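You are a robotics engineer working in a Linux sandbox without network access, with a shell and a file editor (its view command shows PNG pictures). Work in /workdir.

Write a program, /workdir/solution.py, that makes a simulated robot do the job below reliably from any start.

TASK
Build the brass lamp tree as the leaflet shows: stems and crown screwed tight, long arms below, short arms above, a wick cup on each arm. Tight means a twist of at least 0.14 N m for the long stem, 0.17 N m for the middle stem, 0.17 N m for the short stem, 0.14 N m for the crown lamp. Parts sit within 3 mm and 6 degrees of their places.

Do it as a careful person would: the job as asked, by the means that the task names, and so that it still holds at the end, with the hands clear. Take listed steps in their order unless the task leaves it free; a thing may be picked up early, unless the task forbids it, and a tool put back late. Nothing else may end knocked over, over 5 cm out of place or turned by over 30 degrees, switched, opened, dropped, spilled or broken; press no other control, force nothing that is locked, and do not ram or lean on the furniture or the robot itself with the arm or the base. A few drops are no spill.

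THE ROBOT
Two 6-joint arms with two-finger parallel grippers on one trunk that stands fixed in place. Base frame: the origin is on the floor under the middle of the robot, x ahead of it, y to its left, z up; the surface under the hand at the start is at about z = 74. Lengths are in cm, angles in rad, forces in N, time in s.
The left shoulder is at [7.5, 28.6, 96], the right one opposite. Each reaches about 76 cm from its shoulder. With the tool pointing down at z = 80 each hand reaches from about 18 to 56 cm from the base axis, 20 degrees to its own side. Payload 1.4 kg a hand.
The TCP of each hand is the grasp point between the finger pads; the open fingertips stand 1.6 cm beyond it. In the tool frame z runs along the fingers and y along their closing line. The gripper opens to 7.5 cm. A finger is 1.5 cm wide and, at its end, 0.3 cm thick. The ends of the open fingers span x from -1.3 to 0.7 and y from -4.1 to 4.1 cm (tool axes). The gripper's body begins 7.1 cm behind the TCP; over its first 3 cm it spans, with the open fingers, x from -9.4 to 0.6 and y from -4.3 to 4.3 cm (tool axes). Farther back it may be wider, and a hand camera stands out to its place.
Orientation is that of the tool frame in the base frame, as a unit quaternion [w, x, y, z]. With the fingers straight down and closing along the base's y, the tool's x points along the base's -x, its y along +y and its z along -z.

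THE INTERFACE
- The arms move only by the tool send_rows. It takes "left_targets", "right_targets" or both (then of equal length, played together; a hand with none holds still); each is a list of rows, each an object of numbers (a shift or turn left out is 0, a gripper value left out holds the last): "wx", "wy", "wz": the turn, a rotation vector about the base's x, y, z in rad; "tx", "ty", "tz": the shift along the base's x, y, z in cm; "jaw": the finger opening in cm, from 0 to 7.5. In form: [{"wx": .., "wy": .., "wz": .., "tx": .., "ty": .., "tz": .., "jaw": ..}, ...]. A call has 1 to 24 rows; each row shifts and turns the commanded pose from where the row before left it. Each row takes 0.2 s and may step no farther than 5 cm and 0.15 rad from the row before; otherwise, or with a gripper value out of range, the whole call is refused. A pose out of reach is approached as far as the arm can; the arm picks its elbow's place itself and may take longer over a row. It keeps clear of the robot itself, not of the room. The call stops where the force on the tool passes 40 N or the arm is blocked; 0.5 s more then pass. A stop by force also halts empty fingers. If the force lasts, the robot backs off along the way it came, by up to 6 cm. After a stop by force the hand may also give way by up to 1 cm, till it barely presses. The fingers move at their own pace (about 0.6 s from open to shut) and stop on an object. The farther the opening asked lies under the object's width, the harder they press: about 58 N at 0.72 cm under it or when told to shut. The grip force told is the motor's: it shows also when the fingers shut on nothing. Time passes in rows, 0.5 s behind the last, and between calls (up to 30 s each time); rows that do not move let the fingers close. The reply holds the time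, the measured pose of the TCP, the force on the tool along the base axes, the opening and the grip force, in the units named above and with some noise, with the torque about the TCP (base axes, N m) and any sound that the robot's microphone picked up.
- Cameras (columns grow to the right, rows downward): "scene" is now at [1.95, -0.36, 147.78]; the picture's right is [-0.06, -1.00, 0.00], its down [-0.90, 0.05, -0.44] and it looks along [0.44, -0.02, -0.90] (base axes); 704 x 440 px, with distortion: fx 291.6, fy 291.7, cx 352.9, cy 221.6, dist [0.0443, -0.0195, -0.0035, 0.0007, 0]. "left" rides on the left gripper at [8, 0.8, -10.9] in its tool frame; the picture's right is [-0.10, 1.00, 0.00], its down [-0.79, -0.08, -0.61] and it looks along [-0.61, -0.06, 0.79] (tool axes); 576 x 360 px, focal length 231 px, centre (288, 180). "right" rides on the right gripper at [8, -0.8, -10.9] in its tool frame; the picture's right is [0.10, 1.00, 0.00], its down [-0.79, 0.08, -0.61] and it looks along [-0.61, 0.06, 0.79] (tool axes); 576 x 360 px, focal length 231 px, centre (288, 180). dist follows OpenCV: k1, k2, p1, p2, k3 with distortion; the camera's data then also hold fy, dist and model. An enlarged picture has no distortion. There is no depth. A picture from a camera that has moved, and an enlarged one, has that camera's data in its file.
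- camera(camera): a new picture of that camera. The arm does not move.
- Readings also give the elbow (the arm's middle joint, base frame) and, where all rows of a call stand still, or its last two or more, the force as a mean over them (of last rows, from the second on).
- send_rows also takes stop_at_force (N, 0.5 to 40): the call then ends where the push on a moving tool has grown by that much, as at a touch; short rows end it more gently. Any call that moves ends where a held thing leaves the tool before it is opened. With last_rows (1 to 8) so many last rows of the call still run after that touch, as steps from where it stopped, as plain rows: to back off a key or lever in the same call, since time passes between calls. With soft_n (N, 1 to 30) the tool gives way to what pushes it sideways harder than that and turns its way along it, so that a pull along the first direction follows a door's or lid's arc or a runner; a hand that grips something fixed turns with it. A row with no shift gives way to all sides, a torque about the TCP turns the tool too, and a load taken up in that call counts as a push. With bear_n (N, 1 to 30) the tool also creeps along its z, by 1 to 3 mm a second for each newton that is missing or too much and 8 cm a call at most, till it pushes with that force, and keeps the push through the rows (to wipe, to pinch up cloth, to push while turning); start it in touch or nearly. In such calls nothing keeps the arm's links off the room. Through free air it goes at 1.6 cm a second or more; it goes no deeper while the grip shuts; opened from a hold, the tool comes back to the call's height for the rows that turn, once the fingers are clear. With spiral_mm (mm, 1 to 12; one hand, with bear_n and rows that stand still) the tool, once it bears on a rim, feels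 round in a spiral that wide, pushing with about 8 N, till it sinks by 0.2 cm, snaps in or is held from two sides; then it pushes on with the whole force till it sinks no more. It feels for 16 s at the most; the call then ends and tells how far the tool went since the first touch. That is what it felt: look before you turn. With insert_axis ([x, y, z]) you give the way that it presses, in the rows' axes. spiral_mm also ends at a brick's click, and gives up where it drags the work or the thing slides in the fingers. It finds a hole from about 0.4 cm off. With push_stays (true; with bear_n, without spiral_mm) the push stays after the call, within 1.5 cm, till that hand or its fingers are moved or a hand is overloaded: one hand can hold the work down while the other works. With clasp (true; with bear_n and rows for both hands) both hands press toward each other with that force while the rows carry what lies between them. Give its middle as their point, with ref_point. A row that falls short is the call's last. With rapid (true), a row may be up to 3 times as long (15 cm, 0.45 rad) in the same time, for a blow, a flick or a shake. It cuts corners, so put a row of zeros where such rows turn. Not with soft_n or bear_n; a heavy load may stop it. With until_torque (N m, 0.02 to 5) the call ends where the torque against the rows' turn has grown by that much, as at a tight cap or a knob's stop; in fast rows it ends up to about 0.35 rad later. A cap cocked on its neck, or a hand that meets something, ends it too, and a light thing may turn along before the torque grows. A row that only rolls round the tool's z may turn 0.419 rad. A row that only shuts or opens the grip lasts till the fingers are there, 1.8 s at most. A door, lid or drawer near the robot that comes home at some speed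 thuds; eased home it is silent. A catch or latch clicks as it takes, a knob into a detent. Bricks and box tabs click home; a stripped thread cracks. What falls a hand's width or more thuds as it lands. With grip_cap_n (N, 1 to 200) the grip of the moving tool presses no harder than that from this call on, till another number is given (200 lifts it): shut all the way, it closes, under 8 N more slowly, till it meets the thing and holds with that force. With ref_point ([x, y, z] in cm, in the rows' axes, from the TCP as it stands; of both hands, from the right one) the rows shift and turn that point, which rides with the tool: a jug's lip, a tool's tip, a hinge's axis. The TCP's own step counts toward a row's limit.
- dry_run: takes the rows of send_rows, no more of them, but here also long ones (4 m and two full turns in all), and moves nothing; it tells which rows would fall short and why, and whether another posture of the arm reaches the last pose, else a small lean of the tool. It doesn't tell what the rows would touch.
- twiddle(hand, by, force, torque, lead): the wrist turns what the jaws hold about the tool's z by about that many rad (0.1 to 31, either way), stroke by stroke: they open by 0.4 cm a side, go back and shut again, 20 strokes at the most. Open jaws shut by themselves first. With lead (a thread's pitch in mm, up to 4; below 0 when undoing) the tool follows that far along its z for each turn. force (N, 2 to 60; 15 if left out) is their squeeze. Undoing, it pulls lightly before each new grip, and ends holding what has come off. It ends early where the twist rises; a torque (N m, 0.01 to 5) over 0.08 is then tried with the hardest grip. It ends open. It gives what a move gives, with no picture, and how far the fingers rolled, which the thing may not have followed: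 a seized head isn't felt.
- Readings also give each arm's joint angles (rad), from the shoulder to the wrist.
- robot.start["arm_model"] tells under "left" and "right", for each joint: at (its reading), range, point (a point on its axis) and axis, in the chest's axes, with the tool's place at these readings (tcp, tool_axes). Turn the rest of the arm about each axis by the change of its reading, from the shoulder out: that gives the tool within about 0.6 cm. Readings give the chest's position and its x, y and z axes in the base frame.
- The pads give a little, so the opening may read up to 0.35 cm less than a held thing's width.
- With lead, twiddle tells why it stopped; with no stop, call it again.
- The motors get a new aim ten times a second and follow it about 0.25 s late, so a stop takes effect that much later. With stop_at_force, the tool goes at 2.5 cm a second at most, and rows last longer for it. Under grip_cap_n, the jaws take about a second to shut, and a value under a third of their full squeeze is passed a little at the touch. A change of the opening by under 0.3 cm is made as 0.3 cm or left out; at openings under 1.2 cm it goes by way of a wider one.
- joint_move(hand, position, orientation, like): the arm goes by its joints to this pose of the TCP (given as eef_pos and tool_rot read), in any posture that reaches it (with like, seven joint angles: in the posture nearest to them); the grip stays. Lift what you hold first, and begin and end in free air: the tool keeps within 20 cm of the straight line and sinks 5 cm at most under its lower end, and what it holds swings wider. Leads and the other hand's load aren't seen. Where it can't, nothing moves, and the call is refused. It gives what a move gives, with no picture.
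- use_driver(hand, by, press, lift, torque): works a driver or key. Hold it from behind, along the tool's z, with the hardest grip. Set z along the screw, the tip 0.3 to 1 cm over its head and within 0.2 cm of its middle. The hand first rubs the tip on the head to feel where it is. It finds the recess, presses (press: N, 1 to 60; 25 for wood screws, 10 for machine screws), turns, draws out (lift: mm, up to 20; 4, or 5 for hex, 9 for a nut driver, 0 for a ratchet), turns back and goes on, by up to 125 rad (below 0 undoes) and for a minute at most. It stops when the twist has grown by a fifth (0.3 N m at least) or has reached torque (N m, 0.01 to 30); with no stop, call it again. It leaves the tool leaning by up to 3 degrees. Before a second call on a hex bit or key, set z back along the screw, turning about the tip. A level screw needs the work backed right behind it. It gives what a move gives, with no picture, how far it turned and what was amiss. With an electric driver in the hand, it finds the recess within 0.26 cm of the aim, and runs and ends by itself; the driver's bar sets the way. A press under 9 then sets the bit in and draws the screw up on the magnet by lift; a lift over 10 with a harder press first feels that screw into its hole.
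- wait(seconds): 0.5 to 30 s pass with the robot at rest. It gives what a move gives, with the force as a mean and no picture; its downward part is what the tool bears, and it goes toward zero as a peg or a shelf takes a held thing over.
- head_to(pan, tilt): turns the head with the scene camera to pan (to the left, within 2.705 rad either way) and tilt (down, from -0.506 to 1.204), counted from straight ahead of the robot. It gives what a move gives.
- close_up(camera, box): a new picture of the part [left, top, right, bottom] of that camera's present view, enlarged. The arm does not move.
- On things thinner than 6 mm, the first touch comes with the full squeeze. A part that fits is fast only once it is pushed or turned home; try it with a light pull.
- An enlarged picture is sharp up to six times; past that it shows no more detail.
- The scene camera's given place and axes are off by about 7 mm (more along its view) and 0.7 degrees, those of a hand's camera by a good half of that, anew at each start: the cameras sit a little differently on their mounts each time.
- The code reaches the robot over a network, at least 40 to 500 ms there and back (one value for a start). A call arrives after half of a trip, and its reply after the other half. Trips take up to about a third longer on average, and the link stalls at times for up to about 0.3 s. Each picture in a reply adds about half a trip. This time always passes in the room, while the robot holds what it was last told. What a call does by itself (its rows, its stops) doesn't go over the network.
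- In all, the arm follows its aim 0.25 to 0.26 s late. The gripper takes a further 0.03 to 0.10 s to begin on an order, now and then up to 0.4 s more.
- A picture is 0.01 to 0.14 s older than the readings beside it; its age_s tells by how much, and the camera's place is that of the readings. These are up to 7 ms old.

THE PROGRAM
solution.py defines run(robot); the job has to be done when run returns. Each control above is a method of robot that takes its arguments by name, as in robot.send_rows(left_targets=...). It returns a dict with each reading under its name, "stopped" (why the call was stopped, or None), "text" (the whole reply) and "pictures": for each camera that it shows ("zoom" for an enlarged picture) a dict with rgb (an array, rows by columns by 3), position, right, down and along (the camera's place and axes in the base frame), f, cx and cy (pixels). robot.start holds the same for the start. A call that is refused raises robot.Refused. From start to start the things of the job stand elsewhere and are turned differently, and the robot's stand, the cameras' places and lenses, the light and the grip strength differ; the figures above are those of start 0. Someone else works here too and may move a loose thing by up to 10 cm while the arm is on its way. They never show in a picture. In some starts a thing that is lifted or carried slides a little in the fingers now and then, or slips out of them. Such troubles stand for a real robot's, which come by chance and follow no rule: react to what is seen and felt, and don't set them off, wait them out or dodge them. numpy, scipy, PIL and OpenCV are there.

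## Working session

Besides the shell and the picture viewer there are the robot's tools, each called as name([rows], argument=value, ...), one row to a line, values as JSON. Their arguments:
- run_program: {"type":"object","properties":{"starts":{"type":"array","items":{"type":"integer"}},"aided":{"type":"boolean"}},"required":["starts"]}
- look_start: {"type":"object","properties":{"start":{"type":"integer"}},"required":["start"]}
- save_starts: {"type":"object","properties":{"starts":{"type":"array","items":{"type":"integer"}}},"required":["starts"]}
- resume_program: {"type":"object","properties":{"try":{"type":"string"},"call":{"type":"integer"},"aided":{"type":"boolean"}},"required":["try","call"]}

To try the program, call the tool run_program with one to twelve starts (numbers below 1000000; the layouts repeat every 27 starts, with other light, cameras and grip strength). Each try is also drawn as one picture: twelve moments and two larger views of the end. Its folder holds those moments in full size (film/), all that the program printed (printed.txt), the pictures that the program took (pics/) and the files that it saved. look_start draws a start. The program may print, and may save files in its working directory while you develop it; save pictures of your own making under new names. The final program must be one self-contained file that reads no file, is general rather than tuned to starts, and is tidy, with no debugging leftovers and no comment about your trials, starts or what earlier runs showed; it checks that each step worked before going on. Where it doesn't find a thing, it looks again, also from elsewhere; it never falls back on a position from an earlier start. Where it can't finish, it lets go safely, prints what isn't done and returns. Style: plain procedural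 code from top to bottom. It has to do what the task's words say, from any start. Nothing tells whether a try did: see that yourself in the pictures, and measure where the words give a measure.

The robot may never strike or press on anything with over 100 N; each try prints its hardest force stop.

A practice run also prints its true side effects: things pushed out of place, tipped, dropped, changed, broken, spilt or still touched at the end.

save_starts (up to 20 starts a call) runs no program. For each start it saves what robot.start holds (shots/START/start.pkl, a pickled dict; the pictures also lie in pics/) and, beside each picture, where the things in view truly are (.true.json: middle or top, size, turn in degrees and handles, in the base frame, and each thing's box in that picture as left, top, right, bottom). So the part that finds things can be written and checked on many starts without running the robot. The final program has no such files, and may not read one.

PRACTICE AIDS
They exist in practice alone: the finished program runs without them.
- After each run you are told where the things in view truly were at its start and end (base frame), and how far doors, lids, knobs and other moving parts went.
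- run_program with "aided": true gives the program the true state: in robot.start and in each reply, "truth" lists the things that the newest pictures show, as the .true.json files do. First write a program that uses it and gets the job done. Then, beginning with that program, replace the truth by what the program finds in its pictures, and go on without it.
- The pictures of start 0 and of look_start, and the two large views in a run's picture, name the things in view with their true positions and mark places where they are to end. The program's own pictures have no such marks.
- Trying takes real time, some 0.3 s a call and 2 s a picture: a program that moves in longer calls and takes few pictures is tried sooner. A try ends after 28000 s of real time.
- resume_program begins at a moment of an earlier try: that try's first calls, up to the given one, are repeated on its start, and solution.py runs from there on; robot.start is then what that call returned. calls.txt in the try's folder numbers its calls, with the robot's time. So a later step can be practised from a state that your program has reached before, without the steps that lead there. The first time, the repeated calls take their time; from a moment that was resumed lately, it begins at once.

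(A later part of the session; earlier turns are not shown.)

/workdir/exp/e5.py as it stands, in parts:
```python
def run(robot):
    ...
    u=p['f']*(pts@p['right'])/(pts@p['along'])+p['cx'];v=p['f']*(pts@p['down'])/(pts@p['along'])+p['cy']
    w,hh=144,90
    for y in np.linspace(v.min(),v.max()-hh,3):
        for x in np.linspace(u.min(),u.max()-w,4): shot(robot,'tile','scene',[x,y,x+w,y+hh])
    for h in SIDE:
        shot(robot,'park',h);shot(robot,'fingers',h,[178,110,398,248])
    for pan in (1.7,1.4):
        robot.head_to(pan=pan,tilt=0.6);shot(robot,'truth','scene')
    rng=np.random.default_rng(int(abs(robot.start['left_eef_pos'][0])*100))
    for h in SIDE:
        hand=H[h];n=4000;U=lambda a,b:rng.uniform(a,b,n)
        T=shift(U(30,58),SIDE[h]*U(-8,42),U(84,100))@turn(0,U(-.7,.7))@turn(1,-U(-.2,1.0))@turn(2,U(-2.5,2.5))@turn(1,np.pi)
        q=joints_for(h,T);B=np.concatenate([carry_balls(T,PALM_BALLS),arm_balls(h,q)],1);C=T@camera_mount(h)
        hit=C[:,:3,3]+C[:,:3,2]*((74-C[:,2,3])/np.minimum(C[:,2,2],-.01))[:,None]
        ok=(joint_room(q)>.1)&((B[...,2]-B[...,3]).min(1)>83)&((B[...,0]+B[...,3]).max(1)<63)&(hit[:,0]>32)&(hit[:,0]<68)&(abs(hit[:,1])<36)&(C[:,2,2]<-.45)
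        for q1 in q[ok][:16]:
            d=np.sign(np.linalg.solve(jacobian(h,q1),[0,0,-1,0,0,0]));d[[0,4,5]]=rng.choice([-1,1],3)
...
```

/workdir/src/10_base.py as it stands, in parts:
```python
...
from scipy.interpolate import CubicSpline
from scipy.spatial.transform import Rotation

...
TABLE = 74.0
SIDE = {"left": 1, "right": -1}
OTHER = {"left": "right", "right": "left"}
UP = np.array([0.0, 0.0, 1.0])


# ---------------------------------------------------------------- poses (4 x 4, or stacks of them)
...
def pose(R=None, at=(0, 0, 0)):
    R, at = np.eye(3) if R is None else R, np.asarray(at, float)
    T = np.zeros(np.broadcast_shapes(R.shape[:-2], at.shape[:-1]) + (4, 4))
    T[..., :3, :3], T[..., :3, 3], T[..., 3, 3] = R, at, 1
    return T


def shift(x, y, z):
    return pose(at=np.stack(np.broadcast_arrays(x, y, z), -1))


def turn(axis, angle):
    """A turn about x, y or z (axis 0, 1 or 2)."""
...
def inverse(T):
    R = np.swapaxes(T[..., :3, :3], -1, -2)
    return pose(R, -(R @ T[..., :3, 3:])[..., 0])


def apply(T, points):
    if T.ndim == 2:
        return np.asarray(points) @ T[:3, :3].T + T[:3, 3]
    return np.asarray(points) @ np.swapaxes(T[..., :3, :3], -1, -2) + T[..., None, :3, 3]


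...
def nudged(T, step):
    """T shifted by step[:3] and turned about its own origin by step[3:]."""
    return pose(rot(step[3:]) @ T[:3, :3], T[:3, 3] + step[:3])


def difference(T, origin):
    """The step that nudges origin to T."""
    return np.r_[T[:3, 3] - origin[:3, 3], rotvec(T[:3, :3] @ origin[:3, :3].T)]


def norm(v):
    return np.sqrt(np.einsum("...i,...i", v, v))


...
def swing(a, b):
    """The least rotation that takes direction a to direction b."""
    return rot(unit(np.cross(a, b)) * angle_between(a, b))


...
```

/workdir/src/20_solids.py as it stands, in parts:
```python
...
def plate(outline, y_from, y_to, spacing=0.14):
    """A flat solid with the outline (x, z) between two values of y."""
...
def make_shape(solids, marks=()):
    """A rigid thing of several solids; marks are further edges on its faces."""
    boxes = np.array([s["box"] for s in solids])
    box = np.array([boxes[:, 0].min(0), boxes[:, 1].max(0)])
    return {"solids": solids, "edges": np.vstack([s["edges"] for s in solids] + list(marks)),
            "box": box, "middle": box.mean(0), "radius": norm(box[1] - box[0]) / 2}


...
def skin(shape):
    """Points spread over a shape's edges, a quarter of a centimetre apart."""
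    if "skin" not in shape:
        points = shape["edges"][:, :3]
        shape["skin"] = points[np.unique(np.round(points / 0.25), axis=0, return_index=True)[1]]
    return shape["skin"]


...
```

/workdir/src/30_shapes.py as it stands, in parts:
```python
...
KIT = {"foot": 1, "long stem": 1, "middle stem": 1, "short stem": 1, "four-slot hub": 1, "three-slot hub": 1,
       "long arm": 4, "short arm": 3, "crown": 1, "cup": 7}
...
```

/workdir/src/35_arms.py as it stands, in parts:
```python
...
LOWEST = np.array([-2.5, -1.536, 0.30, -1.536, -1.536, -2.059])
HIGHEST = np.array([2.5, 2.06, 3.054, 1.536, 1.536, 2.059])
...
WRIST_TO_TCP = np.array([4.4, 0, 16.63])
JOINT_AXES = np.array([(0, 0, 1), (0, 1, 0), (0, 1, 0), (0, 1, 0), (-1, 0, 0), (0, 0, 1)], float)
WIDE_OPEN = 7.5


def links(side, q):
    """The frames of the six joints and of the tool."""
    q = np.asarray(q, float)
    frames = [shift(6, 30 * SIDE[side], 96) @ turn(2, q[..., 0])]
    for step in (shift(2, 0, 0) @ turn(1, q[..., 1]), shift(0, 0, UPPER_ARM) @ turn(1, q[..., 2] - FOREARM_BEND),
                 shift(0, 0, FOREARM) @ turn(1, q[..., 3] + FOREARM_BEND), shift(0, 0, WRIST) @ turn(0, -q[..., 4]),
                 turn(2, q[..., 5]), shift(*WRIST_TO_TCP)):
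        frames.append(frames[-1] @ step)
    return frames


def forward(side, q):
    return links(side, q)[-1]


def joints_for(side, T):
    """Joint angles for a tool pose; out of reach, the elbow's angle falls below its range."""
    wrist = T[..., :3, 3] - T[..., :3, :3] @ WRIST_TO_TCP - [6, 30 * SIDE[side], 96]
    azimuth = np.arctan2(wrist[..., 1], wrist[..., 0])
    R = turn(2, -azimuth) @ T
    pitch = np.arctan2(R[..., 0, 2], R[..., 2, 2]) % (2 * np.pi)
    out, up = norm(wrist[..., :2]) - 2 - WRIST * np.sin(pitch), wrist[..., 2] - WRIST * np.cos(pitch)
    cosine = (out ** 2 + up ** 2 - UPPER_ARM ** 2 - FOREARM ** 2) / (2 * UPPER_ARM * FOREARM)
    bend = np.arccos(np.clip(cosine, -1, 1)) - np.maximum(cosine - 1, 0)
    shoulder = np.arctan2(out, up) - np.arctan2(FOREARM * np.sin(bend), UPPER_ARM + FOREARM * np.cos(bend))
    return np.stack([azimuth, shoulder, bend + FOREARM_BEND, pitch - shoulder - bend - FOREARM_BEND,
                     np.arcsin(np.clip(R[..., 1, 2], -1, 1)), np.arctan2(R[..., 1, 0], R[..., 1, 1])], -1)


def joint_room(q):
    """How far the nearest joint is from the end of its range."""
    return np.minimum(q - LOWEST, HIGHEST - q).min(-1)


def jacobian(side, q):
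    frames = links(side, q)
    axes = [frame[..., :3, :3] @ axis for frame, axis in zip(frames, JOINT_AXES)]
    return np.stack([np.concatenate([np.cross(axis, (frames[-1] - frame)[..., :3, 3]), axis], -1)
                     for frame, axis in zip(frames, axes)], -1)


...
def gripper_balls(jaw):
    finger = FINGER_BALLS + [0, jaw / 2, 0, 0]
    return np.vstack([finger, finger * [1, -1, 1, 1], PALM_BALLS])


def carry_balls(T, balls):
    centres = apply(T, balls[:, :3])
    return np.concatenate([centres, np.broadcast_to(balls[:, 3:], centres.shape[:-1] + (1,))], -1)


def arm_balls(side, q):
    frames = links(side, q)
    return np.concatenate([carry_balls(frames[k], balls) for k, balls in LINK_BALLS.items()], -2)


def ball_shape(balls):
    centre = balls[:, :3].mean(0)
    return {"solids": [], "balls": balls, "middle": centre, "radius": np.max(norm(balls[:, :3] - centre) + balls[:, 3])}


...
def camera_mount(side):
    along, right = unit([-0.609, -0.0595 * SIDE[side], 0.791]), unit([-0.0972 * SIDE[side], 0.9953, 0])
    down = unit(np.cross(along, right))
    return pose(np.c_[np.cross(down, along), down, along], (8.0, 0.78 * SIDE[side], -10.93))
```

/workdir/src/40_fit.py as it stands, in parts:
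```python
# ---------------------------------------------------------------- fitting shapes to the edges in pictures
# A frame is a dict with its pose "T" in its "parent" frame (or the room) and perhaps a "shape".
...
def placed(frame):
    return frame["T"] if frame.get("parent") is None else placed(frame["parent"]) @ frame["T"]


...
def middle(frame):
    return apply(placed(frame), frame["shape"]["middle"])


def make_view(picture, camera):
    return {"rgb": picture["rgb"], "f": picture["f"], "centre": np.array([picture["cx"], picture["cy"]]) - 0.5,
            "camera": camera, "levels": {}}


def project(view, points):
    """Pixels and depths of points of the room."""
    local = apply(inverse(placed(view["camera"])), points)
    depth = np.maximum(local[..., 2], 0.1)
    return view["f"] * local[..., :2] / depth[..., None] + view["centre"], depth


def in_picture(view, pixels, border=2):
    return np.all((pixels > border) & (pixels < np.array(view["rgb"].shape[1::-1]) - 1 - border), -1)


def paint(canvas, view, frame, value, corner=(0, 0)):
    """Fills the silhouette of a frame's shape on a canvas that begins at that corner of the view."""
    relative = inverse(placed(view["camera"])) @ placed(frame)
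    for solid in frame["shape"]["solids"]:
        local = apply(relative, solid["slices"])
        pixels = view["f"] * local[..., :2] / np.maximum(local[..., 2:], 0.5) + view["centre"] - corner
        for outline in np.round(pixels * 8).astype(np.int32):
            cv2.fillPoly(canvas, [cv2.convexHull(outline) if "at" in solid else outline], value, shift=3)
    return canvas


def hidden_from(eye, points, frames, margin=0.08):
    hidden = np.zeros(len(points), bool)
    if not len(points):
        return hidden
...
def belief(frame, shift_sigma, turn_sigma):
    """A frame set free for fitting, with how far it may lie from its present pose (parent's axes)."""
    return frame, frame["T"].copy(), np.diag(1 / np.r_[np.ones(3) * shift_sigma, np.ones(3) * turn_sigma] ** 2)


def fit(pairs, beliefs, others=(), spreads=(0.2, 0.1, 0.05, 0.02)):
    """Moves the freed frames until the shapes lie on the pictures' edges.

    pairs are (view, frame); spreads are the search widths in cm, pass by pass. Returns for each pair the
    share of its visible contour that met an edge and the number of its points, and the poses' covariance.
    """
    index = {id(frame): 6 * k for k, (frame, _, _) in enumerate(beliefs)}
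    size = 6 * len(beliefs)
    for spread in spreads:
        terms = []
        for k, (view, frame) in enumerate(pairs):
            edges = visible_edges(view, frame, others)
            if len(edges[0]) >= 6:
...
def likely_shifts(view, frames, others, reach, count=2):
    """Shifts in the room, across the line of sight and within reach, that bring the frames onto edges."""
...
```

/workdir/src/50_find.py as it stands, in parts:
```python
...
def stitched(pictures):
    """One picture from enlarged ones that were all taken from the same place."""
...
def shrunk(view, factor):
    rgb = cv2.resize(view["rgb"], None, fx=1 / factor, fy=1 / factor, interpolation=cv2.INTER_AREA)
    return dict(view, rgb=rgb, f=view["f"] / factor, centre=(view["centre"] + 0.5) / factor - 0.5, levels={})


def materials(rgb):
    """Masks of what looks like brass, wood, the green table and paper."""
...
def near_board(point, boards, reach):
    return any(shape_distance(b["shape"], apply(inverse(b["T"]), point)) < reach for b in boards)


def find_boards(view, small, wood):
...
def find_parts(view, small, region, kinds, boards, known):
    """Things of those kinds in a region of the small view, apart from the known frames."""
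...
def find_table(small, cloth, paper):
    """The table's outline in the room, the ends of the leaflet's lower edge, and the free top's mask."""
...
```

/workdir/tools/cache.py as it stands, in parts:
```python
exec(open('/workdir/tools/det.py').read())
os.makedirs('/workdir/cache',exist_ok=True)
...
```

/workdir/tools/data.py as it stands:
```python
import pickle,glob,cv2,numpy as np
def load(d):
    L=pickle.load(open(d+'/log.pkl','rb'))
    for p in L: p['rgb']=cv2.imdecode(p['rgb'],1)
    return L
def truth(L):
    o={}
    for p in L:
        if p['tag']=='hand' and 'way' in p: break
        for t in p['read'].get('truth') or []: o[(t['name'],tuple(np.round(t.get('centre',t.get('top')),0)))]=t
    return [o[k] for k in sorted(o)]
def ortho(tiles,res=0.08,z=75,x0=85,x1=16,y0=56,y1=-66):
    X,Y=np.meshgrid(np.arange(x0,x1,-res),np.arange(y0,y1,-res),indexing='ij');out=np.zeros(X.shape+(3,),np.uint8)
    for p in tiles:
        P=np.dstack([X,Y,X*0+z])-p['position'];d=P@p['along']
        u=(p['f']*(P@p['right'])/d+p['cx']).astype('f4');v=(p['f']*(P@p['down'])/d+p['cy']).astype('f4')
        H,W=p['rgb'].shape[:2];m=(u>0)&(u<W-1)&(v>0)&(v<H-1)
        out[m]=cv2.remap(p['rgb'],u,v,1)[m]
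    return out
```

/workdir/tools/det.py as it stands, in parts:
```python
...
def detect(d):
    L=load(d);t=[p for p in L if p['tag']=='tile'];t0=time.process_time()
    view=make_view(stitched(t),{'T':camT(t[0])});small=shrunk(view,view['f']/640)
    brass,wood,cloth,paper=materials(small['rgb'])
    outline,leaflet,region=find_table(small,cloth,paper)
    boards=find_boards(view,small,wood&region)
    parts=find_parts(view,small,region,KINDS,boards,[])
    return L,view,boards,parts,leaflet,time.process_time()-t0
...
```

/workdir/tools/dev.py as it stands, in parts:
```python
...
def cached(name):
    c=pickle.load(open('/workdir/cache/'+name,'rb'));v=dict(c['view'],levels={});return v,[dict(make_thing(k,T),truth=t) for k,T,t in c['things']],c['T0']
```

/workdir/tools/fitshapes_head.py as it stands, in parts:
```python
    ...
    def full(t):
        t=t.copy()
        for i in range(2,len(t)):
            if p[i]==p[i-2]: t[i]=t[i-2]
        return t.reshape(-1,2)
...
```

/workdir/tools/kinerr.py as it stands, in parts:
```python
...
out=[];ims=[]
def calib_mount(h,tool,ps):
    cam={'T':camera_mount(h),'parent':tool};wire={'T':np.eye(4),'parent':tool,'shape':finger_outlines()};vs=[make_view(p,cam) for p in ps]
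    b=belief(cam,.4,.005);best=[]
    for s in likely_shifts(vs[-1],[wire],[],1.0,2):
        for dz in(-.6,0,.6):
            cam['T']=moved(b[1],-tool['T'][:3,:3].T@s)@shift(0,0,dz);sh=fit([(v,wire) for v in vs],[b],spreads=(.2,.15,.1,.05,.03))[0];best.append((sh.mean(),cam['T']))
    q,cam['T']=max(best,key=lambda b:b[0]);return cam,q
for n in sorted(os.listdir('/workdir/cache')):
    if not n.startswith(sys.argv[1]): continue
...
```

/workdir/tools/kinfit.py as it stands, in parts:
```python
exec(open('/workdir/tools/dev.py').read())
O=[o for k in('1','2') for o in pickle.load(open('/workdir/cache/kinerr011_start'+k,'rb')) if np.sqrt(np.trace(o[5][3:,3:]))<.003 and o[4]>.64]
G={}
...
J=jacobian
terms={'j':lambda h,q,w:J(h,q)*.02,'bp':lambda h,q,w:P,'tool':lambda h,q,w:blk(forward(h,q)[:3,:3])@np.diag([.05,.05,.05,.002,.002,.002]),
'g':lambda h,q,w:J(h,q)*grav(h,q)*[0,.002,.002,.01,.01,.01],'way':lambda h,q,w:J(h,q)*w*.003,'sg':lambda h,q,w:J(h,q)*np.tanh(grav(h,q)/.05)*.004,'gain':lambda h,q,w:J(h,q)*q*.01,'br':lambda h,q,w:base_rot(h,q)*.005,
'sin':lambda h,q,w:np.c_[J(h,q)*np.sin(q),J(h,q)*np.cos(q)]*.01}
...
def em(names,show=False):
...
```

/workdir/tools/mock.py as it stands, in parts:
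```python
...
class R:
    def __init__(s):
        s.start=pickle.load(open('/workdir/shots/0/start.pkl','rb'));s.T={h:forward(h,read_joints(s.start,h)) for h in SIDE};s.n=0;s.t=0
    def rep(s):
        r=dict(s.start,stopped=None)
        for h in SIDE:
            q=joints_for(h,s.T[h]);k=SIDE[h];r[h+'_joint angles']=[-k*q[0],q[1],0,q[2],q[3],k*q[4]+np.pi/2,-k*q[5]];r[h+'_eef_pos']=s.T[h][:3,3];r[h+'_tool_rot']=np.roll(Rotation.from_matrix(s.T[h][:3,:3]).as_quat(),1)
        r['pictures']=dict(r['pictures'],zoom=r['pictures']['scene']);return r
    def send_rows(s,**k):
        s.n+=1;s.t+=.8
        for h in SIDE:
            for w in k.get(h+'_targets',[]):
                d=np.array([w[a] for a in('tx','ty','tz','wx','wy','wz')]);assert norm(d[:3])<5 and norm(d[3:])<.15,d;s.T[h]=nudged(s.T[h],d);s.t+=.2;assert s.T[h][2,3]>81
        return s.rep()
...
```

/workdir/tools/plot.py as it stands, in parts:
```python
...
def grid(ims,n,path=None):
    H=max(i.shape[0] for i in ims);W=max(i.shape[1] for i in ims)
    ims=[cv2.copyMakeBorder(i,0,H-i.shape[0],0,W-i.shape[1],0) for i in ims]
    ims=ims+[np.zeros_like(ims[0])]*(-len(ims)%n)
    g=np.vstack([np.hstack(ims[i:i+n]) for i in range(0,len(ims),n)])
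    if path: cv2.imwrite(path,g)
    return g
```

```bash
cd /workdir && cat > /tmp/a.py <<'E'
exec(open('/workdir/tools/kinfit.py').read())
def lever(h,q,c):
    Jq=J(h,q);return -(Jq[2]+np.cross(Jq[3:].T,forward(h,q)[:3,:3]@c)[:,2])
terms['gz']=lambda h,q,w:J(h,q)*lever(h,q,[-4,0,-9.])*.001
terms['gt']=lambda h,q,w:J(h,q)*lever(h,q,[0,0,0.])*.001
em(['j','bp','br'],1);em(['j','bp','br','g'],1);em(['j','bp','br','gz'],1);em(['j','bp','br','gt'],1);em(['j','bp','br','gz','way'],1);em(['j','bp','br','gz','way','tool'],1);em(['j','bp','br','g','sg','way','tool'],1)
E
timeout 500 python /tmp/a.py
```

```text
240 16
['j', 'bp', 'br'] [0.862 1.173 0.849 4.952 4.471 3.531]
   j [ 0.03  0.53  0.04  0.09 -0.05 -0.55] [0.32 0.29 0.31 2.04 1.35 1.81]
   bp [-0.01  0.04 -0.03] [0.95 0.27 0.22]
   br [-0.07 -2.17  0.06] [0.87 0.93 0.88]
['j', 'bp', 'br', 'g'] [0.793 1.169 0.758 3.75  3.639 3.489]
   j [ 0.02  0.13 -0.06  0.11 -0.06 -0.57] [0.31 0.19 0.24 1.99 1.33 1.8 ]
   bp [ 0.07  0.04 -0.13] [0.97 0.26 0.2 ]
   br [-0.09 -2.73  0.04] [0.53 0.89 0.87]
   g [0.   0.35 0.41 0.57 1.03 2.05] [1.   0.1  0.39 0.17 0.71 4.06]
['j', 'bp', 'br', 'gz'] [0.818 1.136 0.76  3.83  3.594 3.468]
   j [ 0.02  0.06  0.05  0.14 -0.05 -0.57] [0.31 0.13 0.24 2.   1.33 1.8 ]
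   bp [ 0.06  0.04 -0.12] [0.97 0.26 0.2 ]
   br [-0.09 -2.76  0.04] [0.56 0.88 0.87]
   gz [0.   0.21 0.07 0.5  0.8  1.94] [1.   0.06 0.12 0.16 0.52 5.48]
['j', 'bp', 'br', 'gt'] [0.836 1.172 0.839 3.636 3.26  3.365]
   j [ 0.03  0.06  0.19  0.15 -0.06 -0.56] [0.31 0.1  0.28 2.01 1.33 1.8 ]
   bp [ 0.06  0.04 -0.12] [0.96 0.26 0.2 ]
   br [-0.11 -2.65  0.05] [0.6  0.91 0.87]
   gt [ 0.    0.2  -0.03  0.27  0.27  0.08] [1.   0.07 0.08 0.11 0.16 0.52]
['j', 'bp', 'br', 'gz', 'way'] [0.714 0.721 0.732 3.69  3.508 2.083]
   j [ 0.02  0.04  0.07  0.16 -0.08 -0.55] [0.3  0.1  0.1  1.98 1.33 1.81]
   bp [ 0.05  0.03 -0.14] [0.97 0.25 0.18]
   br [ 0.05 -2.77  0.05] [0.52 0.79 0.85]
   gz [0.   0.22 0.04 0.54 0.81 0.9 ] [1.   0.06 0.16 0.16 0.33 1.52]
   way [-0.59 -0.15  0.04  0.08  0.01  0.06] [0.24 0.26 0.16 0.33 0.31 0.41]
['j', 'bp', 'br', 'gz', 'way', 'tool'] [0.65  0.709 0.705 3.142 3.203 1.815]
   j [ 0.02  0.04  0.1   0.15 -0.08 -0.54] [0.28 0.1  0.16 1.99 1.31 1.8 ]
   bp [ 0.07  0.04 -0.15] [0.96 0.25 0.18]
   br [ 0.05 -2.77  0.05] [0.44 0.82 0.84]
   gz [0.   0.22 0.02 0.51 0.83 0.91] [1.   0.06 0.14 0.16 0.26 0.94]
   way [-0.6  -0.13  0.06  0.13 -0.03  0.06] [0.22 0.28 0.22 0.31 0.29 0.42]
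   tool [ 0.55  0.04 -0.09  0.08 -0.4  -0.1 ] [0.2  0.22 0.17 1.49 1.01 0.82]
['j', 'bp', 'br', 'g', 'sg', 'way', 'tool'] [0.64  0.656 0.673 2.962 3.146 1.833]
   j [ 0.02  0.07 -0.    0.08 -0.08 -0.55] [0.28 0.1  0.13 1.98 1.3  1.8 ]
   bp [ 0.08  0.05 -0.13] [0.96 0.26 0.18]
   br [ 0.06 -2.73  0.04] [0.46 0.85 0.83]
   g [0.   0.35 0.36 0.33 0.73 0.43] [1.   0.09 0.43 0.1  0.26 0.84]
   sg [ 0.    0.3  -0.01  0.4   0.19  0.21] [1.   0.47 0.56 0.24 0.09 0.21]
   way [-0.59 -0.14  0.1   0.17 -0.03  0.06] [0.21 0.26 0.22 0.35 0.26 0.43]
   tool [ 0.51  0.05 -0.11  0.04 -0.53 -0.14] [0.19 0.23 0.15 1.49 1.   0.9 ]
```

```bash
cd /workdir && cat > /tmp/a.py <<'E'
exec(open('/workdir/tools/dev.py').read())
seen=set()
for d in ('011_start14','010_start5','008_start0','006_start0'):
    for p in load('runs/'+d):
        k=(p['cam'],None if p['box'] is None else tuple(np.round(np.diff(np.reshape(p['box'],(2,2)),axis=0)[0])),p['rgb'].shape,round(p['f']))
        if k not in seen: seen.add(k);print(k[0],np.array(k[1]),k[2:])
ims=[]
for d in('007_start1','011_start15','011_start24','007_start4'):
    L=load('runs/'+d);p=[p for p in L if p['cam']=='scene' and p['box'] is None][0];ims.append(p['rgb'][:300,60:660,::-1].copy())
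grid(ims,2,'pics/m.png')
E
timeout 100 python /tmp/a.py
```

```text
scene None ((440, 704, 3), 313)
scene [144.  90.] ((442, 704, 3), 1542)
scene [144.  90.] ((442, 704, 3), 1536)
scene [144.  90.] ((442, 704, 3), 1541)
scene [144.  90.] ((442, 704, 3), 1548)
scene [144.  90.] ((442, 704, 3), 1537)
scene [144.  90.] ((442, 704, 3), 1549)
scene [144.  90.] ((442, 704, 3), 1545)
scene [144.  90.] ((442, 704, 3), 1552)
left None ((360, 576, 3), 231)
left [220 138] ((360, 576, 3), 604)
right None ((360, 576, 3), 231)
right [220 138] ((360, 576, 3), 604)
right [177. 110.] ((360, 576, 3), 754)
right [96. 60.] ((360, 576, 3), 1388)
right [114.  71.] ((360, 576, 3), 1169)
right [113.  70.] ((360, 576, 3), 1180)
scene None ((440, 704, 3), 292)
scene [253. 158.] ((442, 704, 3), 818)
scene [264. 165.] ((442, 704, 3), 786)
scene [237. 148.] ((442, 704, 3), 874)
scene [251. 157.] ((442, 704, 3), 826)
scene [263. 164.] ((442, 704, 3), 789)
scene [237. 148.] ((442, 704, 3), 875)
scene [360. 225.] ((442, 704, 3), 580)
scene [386. 241.] ((442, 704, 3), 542)
scene [144.  90.] ((442, 704, 3), 1436)
scene [144.  90.] ((442, 704, 3), 1431)
scene [144.  90.] ((442, 704, 3), 1441)
scene [144.  90.] ((442, 704, 3), 1437)
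scene [144.  90.] ((442, 704, 3), 1435)
scene [144.  90.] ((442, 704, 3), 1444)
```

View /workdir/pics/m.png

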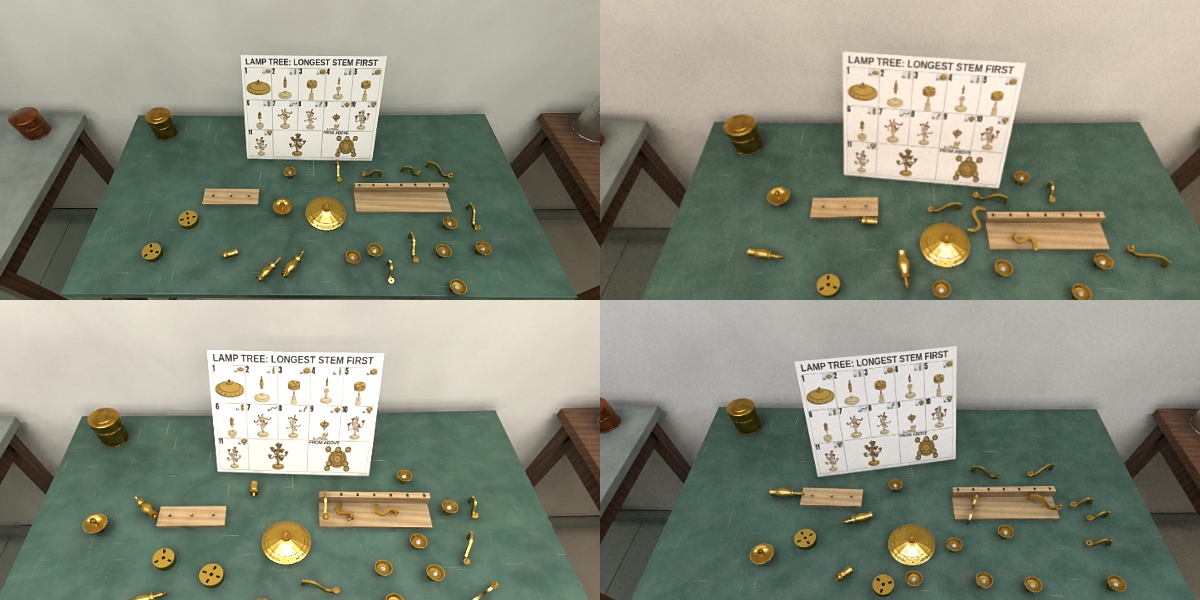

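```bash
cd /workdir && python - <<'E'
import re
p='src/35_arms.py';s=open(p).read()
s=s.replace('''WIDE_OPEN = 7.5
''','''SHOULDERS = {side: shift(6, 30 * sign, 96) for side, sign in SIDE.items()}
WIDE_OPEN = 7.5
''')
s=s.replace('shift(6, 30 * SIDE[side], 96) @ turn(2, q[..., 0])','base @ turn(2, q[..., 0])')
s=s.replace('''    wrist = T[..., :3, 3] - T[..., :3, :3] @ WRIST_TO_TCP - [6, 30 * SIDE[side], 96]
''','''    T = inverse(base) @ T
    wrist = T[..., :3, 3] - T[..., :3, :3] @ WRIST_TO_TCP
''')
s=re.sub(r'(links|forward|joints_for|jacobian|arm_balls)\(side,',r'\1(base,',s)
s=s.replace('''def joint_room(q):
    """How far the nearest joint is from the end of its range."""
    return np.minimum(q - LOWEST, HIGHEST - q).min(-1)


''','')
s=s.replace('''    return {"solids": [], "balls": balls, "middle": centre, "radius": np.max(norm(balls[:, :3] - centre) + balls[:, 3])}
''','''    return {"solids": [], "balls": balls, "middle": centre, "radius": np.max(norm(balls[:, :3] - centre) + balls[:, 3]),
            "box": np.array([(balls[:, :3] - balls[:, 3:]).min(0), (balls[:, :3] + balls[:, 3:]).max(0)])}
''')
open(p,'w').write(s)
p='src/10_base.py';s=open(p).read()
s=s.replace('''from scipy.spatial.transform''','''from scipy.sparse.csgraph import dijkstra
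from scipy.spatial.distance import cdist
from scipy.spatial.transform''')
s=s.replace('''UP = np.array([0.0, 0.0, 1.0])
''','''UP = np.array([0.0, 0.0, 1.0])
RANDOM = np.random.default_rng(0)
''')
open(p,'w').write(s)
p='src/40_fit.py';s=open(p).read()
s=s.replace('''value, shift=3)
    return canvas
''','''value, shift=3)
    for x, y, z, radius in carry_balls(relative, frame["shape"].get("balls", np.zeros((0, 4)))):
        if z > radius + 2:
            centre = view["f"] * np.array([x, y]) / z + view["centre"] - corner
            cv2.circle(canvas, centre.astype(int).tolist(), int(view["f"] * (1.2 * radius + 0.1) / z), value, -1)
    return canvas
''')
open(p,'w').write(s)
E
cat > src/60_motion.py <<'E'
# ---------------------------------------------------------------- moving the arms
# An arm's errors are the offsets of its joints' readings, the shift and turn of its shoulder, and how much
# each joint sags. Besides, friction leaves each joint short of its aim by bias + way * friction, which is
# added to the aims and learnt anew from every move.

USUAL_ERRORS = np.r_[0, 0, 0, 0, 0, -0.01, 0, 0, -0.1, 0, -0.013, 0, 0, 2.2e-4, 0.4e-4, 5.4e-4, 8e-4, 0]
ERROR_SPREADS = np.r_[0.007, 0.004, 0.005, 0.04, 0.03, 0.04, 1.4, 1, 0.3, 0.004, 0.005, 0.015, np.full(6, 1e-4)]
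FRICTION = np.array([0.006, 0.027, 0.021, 0.017, 0.015, 0.013])
JOINT_SCATTER = np.array([0.002, 0.0025, 0.003, 0.002, 0.0015, 0.002])
PARKED = {side: np.array([1.5 * sign, 0, 1.55, 1.3, 0, 0]) for side, sign in SIDE.items()}


def read_joints(reply, side):
    """Joint angles, made finer with the tool pose that is read beside them."""
    j, s = reply[side + "_joint angles"], SIDE[side]
    q = np.array([-s * j[0], j[1], j[3], j[4], s * (j[5] - np.pi / 2), -s * j[6]])
    T = pose(Rotation.from_quat(np.roll(reply[side + "_tool_rot"], -1)).as_matrix(), reply[side + "_eef_pos"])
    weights = np.repeat([0.06, 0.6], 3)
    J = jacobian(SHOULDERS[side], q) * weights[:, None]
    return q + np.linalg.solve(J.T @ J + np.eye(6), J.T @ (weights * difference(T, forward(SHOULDERS[side], q))))


def jacobian_at(base, q, point):
    """How the joints move and turn a point of the tool."""
    J = jacobian(base, q)
    J[:3] += np.cross(J[3:].T, forward(base, q)[:3, :3] @ point).T
    return J


def sag_levers(q):
    return -jacobian_at(np.eye(4), q, (-4, 0, -9))[2]


def make_hand(robot, side):
    """A hand is the frame of its tool, with all that is known of its arm."""
    hand = {"robot": robot, "side": side, "parent": None, "held": None, "errors": USUAL_ERRORS.copy(),
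            "bias": np.zeros(6), "friction": FRICTION.copy(), "reply": robot.start,
            "aim": forward(SHOULDERS[side], read_joints(robot.start, side))}
    hand["camera"] = {"T": camera_mount(side), "parent": hand, "name": side, "lens": robot.start["pictures"][side]}
    reset_base(hand)
    return hand


def reset_base(hand):
    """Drops the correction that pictures gave for the place where the hand was."""
    hand["base"] = nudged(SHOULDERS[hand["side"]], hand["errors"][6:12])
    take_readings(hand, hand["reply"])


def take_readings(hand, reply):
    read = read_joints(reply, hand["side"])
    offset = hand["errors"][:6] + hand["errors"][12:] * sag_levers(read)
    hand.update(q=read + offset, offset=offset, jaw=reply[hand["side"] + "_gripper_width"], reply=reply)
    hand["T"] = forward(hand["base"], hand["q"])
    arm = carry_balls(inverse(hand["T"]), arm_balls(hand["base"], hand["q"]))
    hand["shape"] = ball_shape(np.vstack([gripper_balls(hand["jaw"]), arm]))


def learn_errors(hand, sightings):
    """Fits the arm's errors to sightings: joint readings, the tool's true pose and its covariance."""
    for _ in range(5):
        errors = hand["errors"]
        base = nudged(SHOULDERS[hand["side"]], errors[6:12])
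        hessian = np.diag(ERROR_SPREADS ** -2)
        gradient = hessian @ (USUAL_ERRORS - errors)
        for read, T, covariance in sightings:
            q = read + errors[:6] + errors[12:] * sag_levers(read)
            J, by_base = jacobian(base, q), np.eye(6)
            by_base[:3, 3:] = np.cross(np.eye(3), T[:3, 3] - base[:3, 3]).T
            A = np.hstack([J, by_base, J * sag_levers(read)])
            miss = difference(T, forward(base, q))
            weight = np.linalg.inv(2 * covariance + np.diag(np.repeat([0.07, 0.003], 3) ** 2))
            weight /= np.sqrt(1 + miss @ weight @ miss / 12)
            hessian, gradient = hessian + A.T @ weight @ A, gradient + A.T @ weight @ miss
        hand["errors"] = errors + np.linalg.solve(hessian, gradient)
    reset_base(hand)


def joint_room(hand, q):
    """How far the nearest joint is from the end of its range."""
    return np.minimum(q - hand["offset"] - LOWEST, HIGHEST + hand["offset"] - q).min(-1)


def send(hand, aims, jaw=None, **options):
    """Sends the tool's aim through these poses. Tells why it was stopped, if it was."""
    for first in range(0, len(aims), 24):
        rows = []
        for aim in aims[first:first + 24]:
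            rows.append(dict(zip(("tx", "ty", "tz", "wx", "wy", "wz"), difference(aim, hand["aim"]).tolist())))
            hand["aim"] = aim
        if jaw is not None:
            rows[0]["jaw"] = float(jaw)
        take_readings(hand, hand["robot"].send_rows(**{hand["side"] + "_targets": rows}, **options))
        if hand["reply"]["stopped"]:
            hand["aim"] = forward(SHOULDERS[hand["side"]], hand["q"] - hand["offset"])
            return hand["reply"]["stopped"]
    return None


def send_joints(hand, corners, jaw=None, pace=1.0, **options):
    """Sends the joints' aims along straight lines through these corners, in rows of even length."""
    base, aims = SHOULDERS[hand["side"]], []
    corners = np.clip([joints_for(base, hand["aim"]), *(corners - hand["offset"])], LOWEST - [0, 0, 0.05, 0, 0, 0], HIGHEST)
    for a, b in zip(corners, corners[1:]):
        J = jacobian(base, np.linspace(a, b, 9))
        count = int(max(norm(J[:, :3] @ (b - a)).max() / 4.6, norm(J[:, 3:] @ (b - a)).max() / 0.14) / pace) + 1
        aims += list(forward(base, np.linspace(a, b, count + 1)[1:]))
    return send(hand, aims, jaw, **options)


def follow(hand, path, jaw=None, pace=1.0, free=True, **options):
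    """Moves the joints through a path, making up for their friction; free says that the tool touches nothing."""
    corners, here, way = [], hand["q"], np.full(6, np.nan)
    for q in path:
        before, way = way, np.sign(q - here) * (abs(q - here) > 0.0005)
        lag = hand["bias"] + way * hand["friction"]
        if abs(q - here).max() < 0.4 and np.any(way != before):
            corners.append(here + lag)
        corners.append(q + lag)
        swept, here = abs(q - here), q
    stopped = send_joints(hand, corners, jaw, pace, **options)
    if free and not stopped:
        surprise = np.clip(here - hand["q"], -0.03, 0.03) * abs(way) * np.where(swept > 0.015, 1, 0.7)
        hand["friction"] = np.clip(hand["friction"] + 0.35 * surprise * way, 0.5 * FRICTION, 1.8 * FRICTION)
        hand["bias"] = np.clip(lag + surprise - way * hand["friction"], -0.06, 0.06)
    return stopped


def straight(hand, goal):
    """A path of the joints that takes the tool straight to a pose."""
    step = difference(goal, hand["T"])
    count = int(max(norm(step[:3]) / 2, norm(step[3:]) / 0.13)) + 1
    return [joints_for(hand["base"], nudged(hand["T"], step * (k + 1) / count)) for k in range(count)]


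def relax(hand, jaw=None, **options):
    """Aims the joints at where they stand, so that the arm neither presses nor springs."""
    return send_joints(hand, [hand["q"] + hand["bias"]], jaw, **options)


def home_in(hand, goal, point=(0, 0, 0), within=(0.08, 0.08, 0.12), turned_within=0.012):
    """Brings the tool to a pose, most exactly at that point of it, by the joints that do it best."""
    weights = 1 / np.r_[within, np.full(3, turned_within)]
    choices = (np.arange(1, 64)[:, None] >> np.arange(6)) % 2
    for _ in range(7):
        miss = weights * difference(goal @ shift(*point), hand["T"] @ shift(*point))
        if norm(miss[:3]) < 1 and norm(miss[3:]) < 2:
            return True
        J = weights[:, None] * jacobian_at(hand["base"], hand["q"], point)
        steps = np.linalg.pinv(J * choices[:, None], 1e-3) @ miss
        cost = norm(steps @ J.T - miss) ** 2 + choices @ (0.3 * (norm(J.T) * JOINT_SCATTER) ** 2 + 0.02)
        if follow(hand, [hand["q"] + np.clip(steps[np.argmin(cost)], -0.2, 0.2)]):
            break
    return False


E
cat > src/65_look.py <<'E'
# ---------------------------------------------------------------- looking
# The world holds the robot, its hands, the scene camera, the boards, the loose things and the tree.

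def frames_in(world):
    hands = list(world["hands"].values())
    return world["boards"] + world["loose"] + world["tree"] + hands + [h["held"] for h in hands if h["held"]]


def pixels_in(camera, points):
    """Where points of the room lie in a camera's whole picture."""
    lens = camera["lens"]
    local = apply(inverse(placed(camera)), points)
    flat = local[..., :2] / np.maximum(local[..., 2:], 0.1)
    square = np.minimum(norm(flat)[..., None] ** 2, 2)
    k1, k2 = (lens.get("dist") or (0, 0))[:2]
    return lens["f"] * flat * (1 + k1 * square + k2 * square ** 2) + [lens["cx"], lens["cy"]]


def picture_size(camera):
    return np.array(camera["lens"]["rgb"].shape[1::-1])


def enlarged(world, camera, corner, size):
    corner = np.clip(corner, 0, picture_size(camera) - size)
    return world["robot"].close_up(camera=camera["name"], box=np.r_[corner, corner + size].tolist())["pictures"]["zoom"]


def view_of(world, camera, points, border=0.6):
    """An enlarged view that holds these points of the room, with a border in cm."""
    whole = picture_size(camera)
    pixels = np.clip(pixels_in(camera, points), 0, whole)
    spare = border * camera["lens"]["f"] / norm(points - placed(camera)[:3, 3]).min()
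    size = whole * np.clip(np.max((np.ptp(pixels, axis=0) + 2 * spare) / whole), 1 / 6, 1)
    return make_view(enlarged(world, camera, (pixels.min(0) + pixels.max(0) - size) / 2, size), camera)


def whole_view(world, camera):
    return make_view(world["robot"].camera(camera=camera["name"])["pictures"][camera["name"]], camera)


def overview(world):
    """One fine view of the whole table from the scene camera."""
    camera = world["scene"]
    pixels = pixels_in(camera, np.array([(x, y, TABLE) for x in (17, 86) for y in (-66, 57)]))
    pixels, size = np.clip(pixels, 0, picture_size(camera)), picture_size(camera) / 4.4
    columns, lines = (np.linspace(low, high - side, int((high - low - side) / (0.88 * side)) + 2)
                      for low, high, side in zip(pixels.min(0), pixels.max(0), size))
    return make_view(stitched([enlarged(world, camera, (u, v), size) for v in lines for u in columns]), camera)


def points_of(frame):
    return apply(placed(frame), skin(frame["shape"]))


def match(shares, counts):
    """The share of all fitted contours that met an edge."""
    return shares @ counts / max(counts.sum(), 1)


def missing_kinds(world):
    present = [frame.get("kind") for frame in frames_in(world)]
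    return [kind for kind, count in KIT.items() if present.count(kind) < count]


def take_in(world, found):
    """Adds found things to the loose ones, the surest first, as far as the kit lacks them."""
    for thing in sorted(found, key=lambda t: -t["quality"]):
        if thing["kind"] in missing_kinds(world):
            world["loose"].append(thing)


def leaflet_frame(edge):
    """A slab that leans back from the leaflet's lower edge."""
    along = (edge[1] - edge[0]) * np.sign(edge[1, 1] - edge[0, 1])
    half = norm(along) / 2 + 0.5
    return {"T": shift(*edge.mean(0)) @ turn(2, np.arctan2(-along[0], along[1])),
            "shape": make_shape([plate([(0, 0), (20, 0), (20, 30), (12, 30)], -half, half, 5)])}


def first_survey(world):
    """Finds the table, the leaflet, the boards and the parts. Returns the view that showed them."""
    view = overview(world)
    small = shrunk(view, view["f"] / 640)
    _, wood, cloth, paper = materials(small["rgb"])
    region = find_table(small, cloth, paper)[2]
    world["boards"] = find_boards(view, small, wood & region)
    take_in(world, find_parts(view, small, region, list(KIT), world["boards"], []))
    return view


def note_table(world, view):
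    small = shrunk(view, view["f"] / 640)
    world["table"], edge, _ = find_table(small, *materials(small["rgb"])[2:])
    world["fixtures"] = [] if edge is None else [leaflet_frame(edge)]


def sighting(world, hand):
    """The tool's true pose as its camera sees it among the things on the table, with the pairs that show it."""
    tool = {"T": hand["T"], "shape": hand["shape"], "read": hand["q"] - hand["offset"]}
    view = whole_view(world, dict(hand["camera"], parent=tool))
    eye = placed(view["camera"])
    seen = [f for f in world["boards"] + world["loose"]
            if in_picture(view, project(view, middle(f))[0]) and norm(middle(f) - eye[:3, 3]) < 50]
    if len(seen) < 3:
        return None
    tool["pairs"], tries = [(view, frame) for frame in seen], []
    depth = np.median([project(view, middle(frame))[1] for frame in seen])
    for roll in (0, -0.07, 0.07):
        rolled = eye @ turn(2, roll)
        tool["T"] = rolled @ inverse(hand["camera"]["T"])
        slide = likely_shifts(view, seen, [tool], 0.16 * depth, 1)[0]
        aimed = pose(swing(rolled[:3, 2] * depth + 0.7 * slide, rolled[:3, 2]) @ rolled[:3, :3], rolled[:3, 3])
        tool["T"] = aimed @ inverse(hand["camera"]["T"])
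        shares, counts, covariance = fit(tool["pairs"], [belief(tool, 1, 0.05)], [tool], (0.9, 0.5, 0.3, 0.15, 0.06))
        tries.append((match(shares, counts), tool["T"], covariance))
        if tries[-1][0] > 0.66:
            break
    share, tool["T"], tool["covariance"] = max(tries, key=lambda t: t[0])
    return tool if share > 0.52 else None


def adjust_all(world, view, tools):
    """Fits the scene camera, the things and the tools' poses to all their views together."""
    things = world["boards"] + world["loose"]
    beliefs = [belief(world["scene"], 0.5, 0.01)] + [belief(tool, 1, 0.05) for tool in tools]
    for thing in things:
        lifted = thing["kind"] in KIT and near_board(middle(thing), world["boards"], 4)
        tilt = 0.05 if lifted else 0.02 if thing["T"][2, 2] < 0.999 else 0.001
        beliefs.append(belief(thing, [2, 2, 0.3 if lifted else 0.01 + tilt], [tilt, tilt, 0.1]))
    pairs = [(view, thing) for thing in things] + [pair for tool in tools for pair in tool["pairs"]]
    fit(pairs, beliefs, things, (0.15, 0.08, 0.04))


E
cat > /tmp/a.py <<'E'
exec(open('/workdir/tools/det.py').read())
for n in sys.argv[1:]:
    d='/workdir/runs/011_start'+n
    L,view,boards,parts,leaflet,dt=detect(d);t0=time.process_time()
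    class R:
        start=pickle.load(open('/workdir/shots/0/start.pkl','rb'))
        def camera(s,camera): return {'pictures':{camera:s.p}}
    r=R();world=dict(robot=r,boards=boards,loose=parts,tree=[],scene=view['camera'],hands={h:make_hand(r,h) for h in SIDE})
    src=open('/workdir/tools/kinerr.py').read();exec(src[src.index('def calib_mount'):src.index('for n in sorted')])
    tools={};C0=view['camera']['T'].copy()
    def setq(hand,q):
        h=hand['side'];k=SIDE[h];T=forward(SHOULDERS[h],q);take_readings(hand,dict(r.start,**{h+'_joint angles':[-k*q[0],q[1],0,q[2],q[3],k*q[4]+np.pi/2,-k*q[5]],h+'_eef_pos':T[:3,3],h+'_tool_rot':np.roll(Rotation.from_matrix(T[:3,:3]).as_quat(),1)}))
    for h,hand in world['hands'].items():
        hand['camera']['T']=calib_mount(h,{'T':np.eye(4)},[p for p in L if p['cam']==h and p['tag'] in('fingers','park')])[0]['T'];tools[h]=[]
        for p in [p for p in L if p['cam']==h and p['tag']=='hand']:
            r.p=p;setq(hand,p['q']);t=sighting(world,hand)
            if t: tools[h].append(t);learn_errors(hand,[(t['read'],t['T'],t['covariance']) for t in tools[h]])
            if len(tools[h])==5: break
    t1=time.process_time()
    adjust_all(world,view,tools['left']+tools['right']);t2=time.process_time()
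    Ct=cached('011_start'+n)[0]['camera']['T'];C1=view['camera']['T']
    f=lambda C:np.r_[C[2,3]-Ct[2,3],(C[2,:3]-Ct[2,:3])@Ct[:2,:3].T*1e3]
    print(n,'cpu %.1f %.1f'%(t1-t0,t2-t1),'height, tilt before',f(C0).round(1),'after',f(C1).round(1))
    O=[o for k in('1','2') for o in pickle.load(open('/workdir/cache/kinerr011_start'+k,'rb')) if np.sqrt(np.trace(o[5][3:,3:]))<.006 and o[4]>.64 and o[0]=='011_start'+n]
    for h,hand in world['hands'].items():
        learn_errors(hand,[(t['read'],t['T'],t['covariance']) for t in tools[h]]);E=[]
        for o in O:
            if o[1]==h: setq(hand,o[2]);E.append(difference(Ct@inverse(C1)@hand['T'],o[3])*[10,10,10,1e3,1e3,1e3])
        print('   ',h,np.mean(E,0).round(1),np.std(E,0).round(1))
E
(timeout 500 python /tmp/a.py 14 15 16 17 >/tmp/o1 2>&1 & timeout 500 python /tmp/a.py 18 19 20 22 > /tmp/o2 2>&1; wait); cat /tmp/o1 /tmp/o2; python -c "
import pickle;s=pickle.load(open('/workdir/shots/0/start.pkl','rb'));print({k:v for k,v in s['pictures']['scene'].items() if k!='rgb'})"
```

```text
14 cpu 2.0 1.3 height, tilt before [  1.3 -17.6  -6.9] after [ 0.3 -3.8 -2.1]
    left [ 0.5  0.3 -0.3  0.1 -2.1 -0. ] [0.9 0.9 1.2 4.2 4.2 1.5]
    right [ 0.3 -0.1 -2.3 -0.2 -0.2  1.8] [1.  1.3 1.9 5.2 4.  3.8]
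15 cpu 1.9 1.0 height, tilt before [ 0.7 -4.7  3.3] after [0.1 2.1 1.3]
    left [ 1.7  0.6 -0.1 -3.2  4.7 -0.1] [0.8 0.8 0.8 2.6 2.6 2.5]
    right [ 1.1  0.7  0.2 -4.8  3.1  0. ] [1.3 1.4 0.9 5.5 3.2 3.4]
16 cpu 2.2 1.2 height, tilt before [-0.4  6.9 15.2] after [0.1 0.1 1.3]
    left [ 1.  -0.2 -1.1 -1.1  2.3 -2.2] [0.8 0.9 1.5 6.4 4.3 3.9]
    right [-0.   0.4  0.3 -1.5  0.3  0.2] [0.8 1.1 0.6 3.2 2.3 3.3]
17 cpu 2.0 1.3 height, tilt before [ 0.9 10.  -5.2] after [ 0.3 -1.8 -0.7]
    left [ 0.1  0.  -1.3 -0.6 -2.7 -1. ] [0.7 1.  0.6 2.6 2.4 2.9]
    right [ 0.7 -0.9 -0.8  1.8  2.3 -0.5] [0.6 0.8 0.6 2.7 3.2 2.5]
18 cpu 1.8 1.1 height, tilt before [-2.  -2.8 -7.5] after [ 0.1 -1.8  0.8]
    left [ 0.  -0.1  0.7  1.6  2.5 -0.7] [0.5 1.1 0.7 3.9 3.6 3.2]
    right [-0.2  0.1 -0.2 -0.1 -2.4 -1. ] [0.9 1.4 0.8 5.2 5.2 4.6]
19 cpu 1.8 1.2 height, tilt before [ 0.6  4.1 11. ] after [ 0.3 -5.4 -1.3]
    left [-0.2  0.7 -0.7 -0.7 -3.9  1.2] [0.7 0.6 0.5 1.5 2.5 4.1]
    right [ 0.5 -0.7 -0.1  3.5  0.6  0.3] [1.1 1.1 0.7 5.2 5.5 3.5]
20 cpu 2.5 1.0 height, tilt before [ 0.  10.6  4.7] after [ 0.2 -1.6 -0.5]
    left [ 0.1  0.6 -1.4 -1.4 -2.9 -1.9] [0.7 1.7 1.2 6.1 5.1 2.8]
    right [ 0.3 -0.7 -0.3 -0.8 -0.5 -3. ] [1.  1.7 0.8 3.2 3.9 4.5]
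22 cpu 2.3 1.3 height, tilt before [-0.  -7.5 -0.5] after [ 0.4 -5.1  1.1]
    left [ 0.3  0.6 -1.8 -2.2 -1.8 -0.5] [0.9 0.8 0.5 3.8 3.6 3.1]
    right [-0.2  0.2 -1.  -1.4 -0.3  2. ] [1.1 1.2 1.  4.6 3.2 3.3]
{'position': array([  1.95,  -0.36, 147.78]), 'right': array([-0.0555, -0.9985,  0.    ]), 'down': array([-0.8968,  0.0499, -0.4396]), 'along': array([ 0.4389, -0.0244, -0.8982]), 'f': 291.6, 'cx': 352.9, 'cy': 221.6, 'fy': 291.7, 'dist': array([ 0.0443, -0.0195, -0.0035,  0.0007,  0.    ]), 'model': 'radial', 'age_s': 0.055}
```

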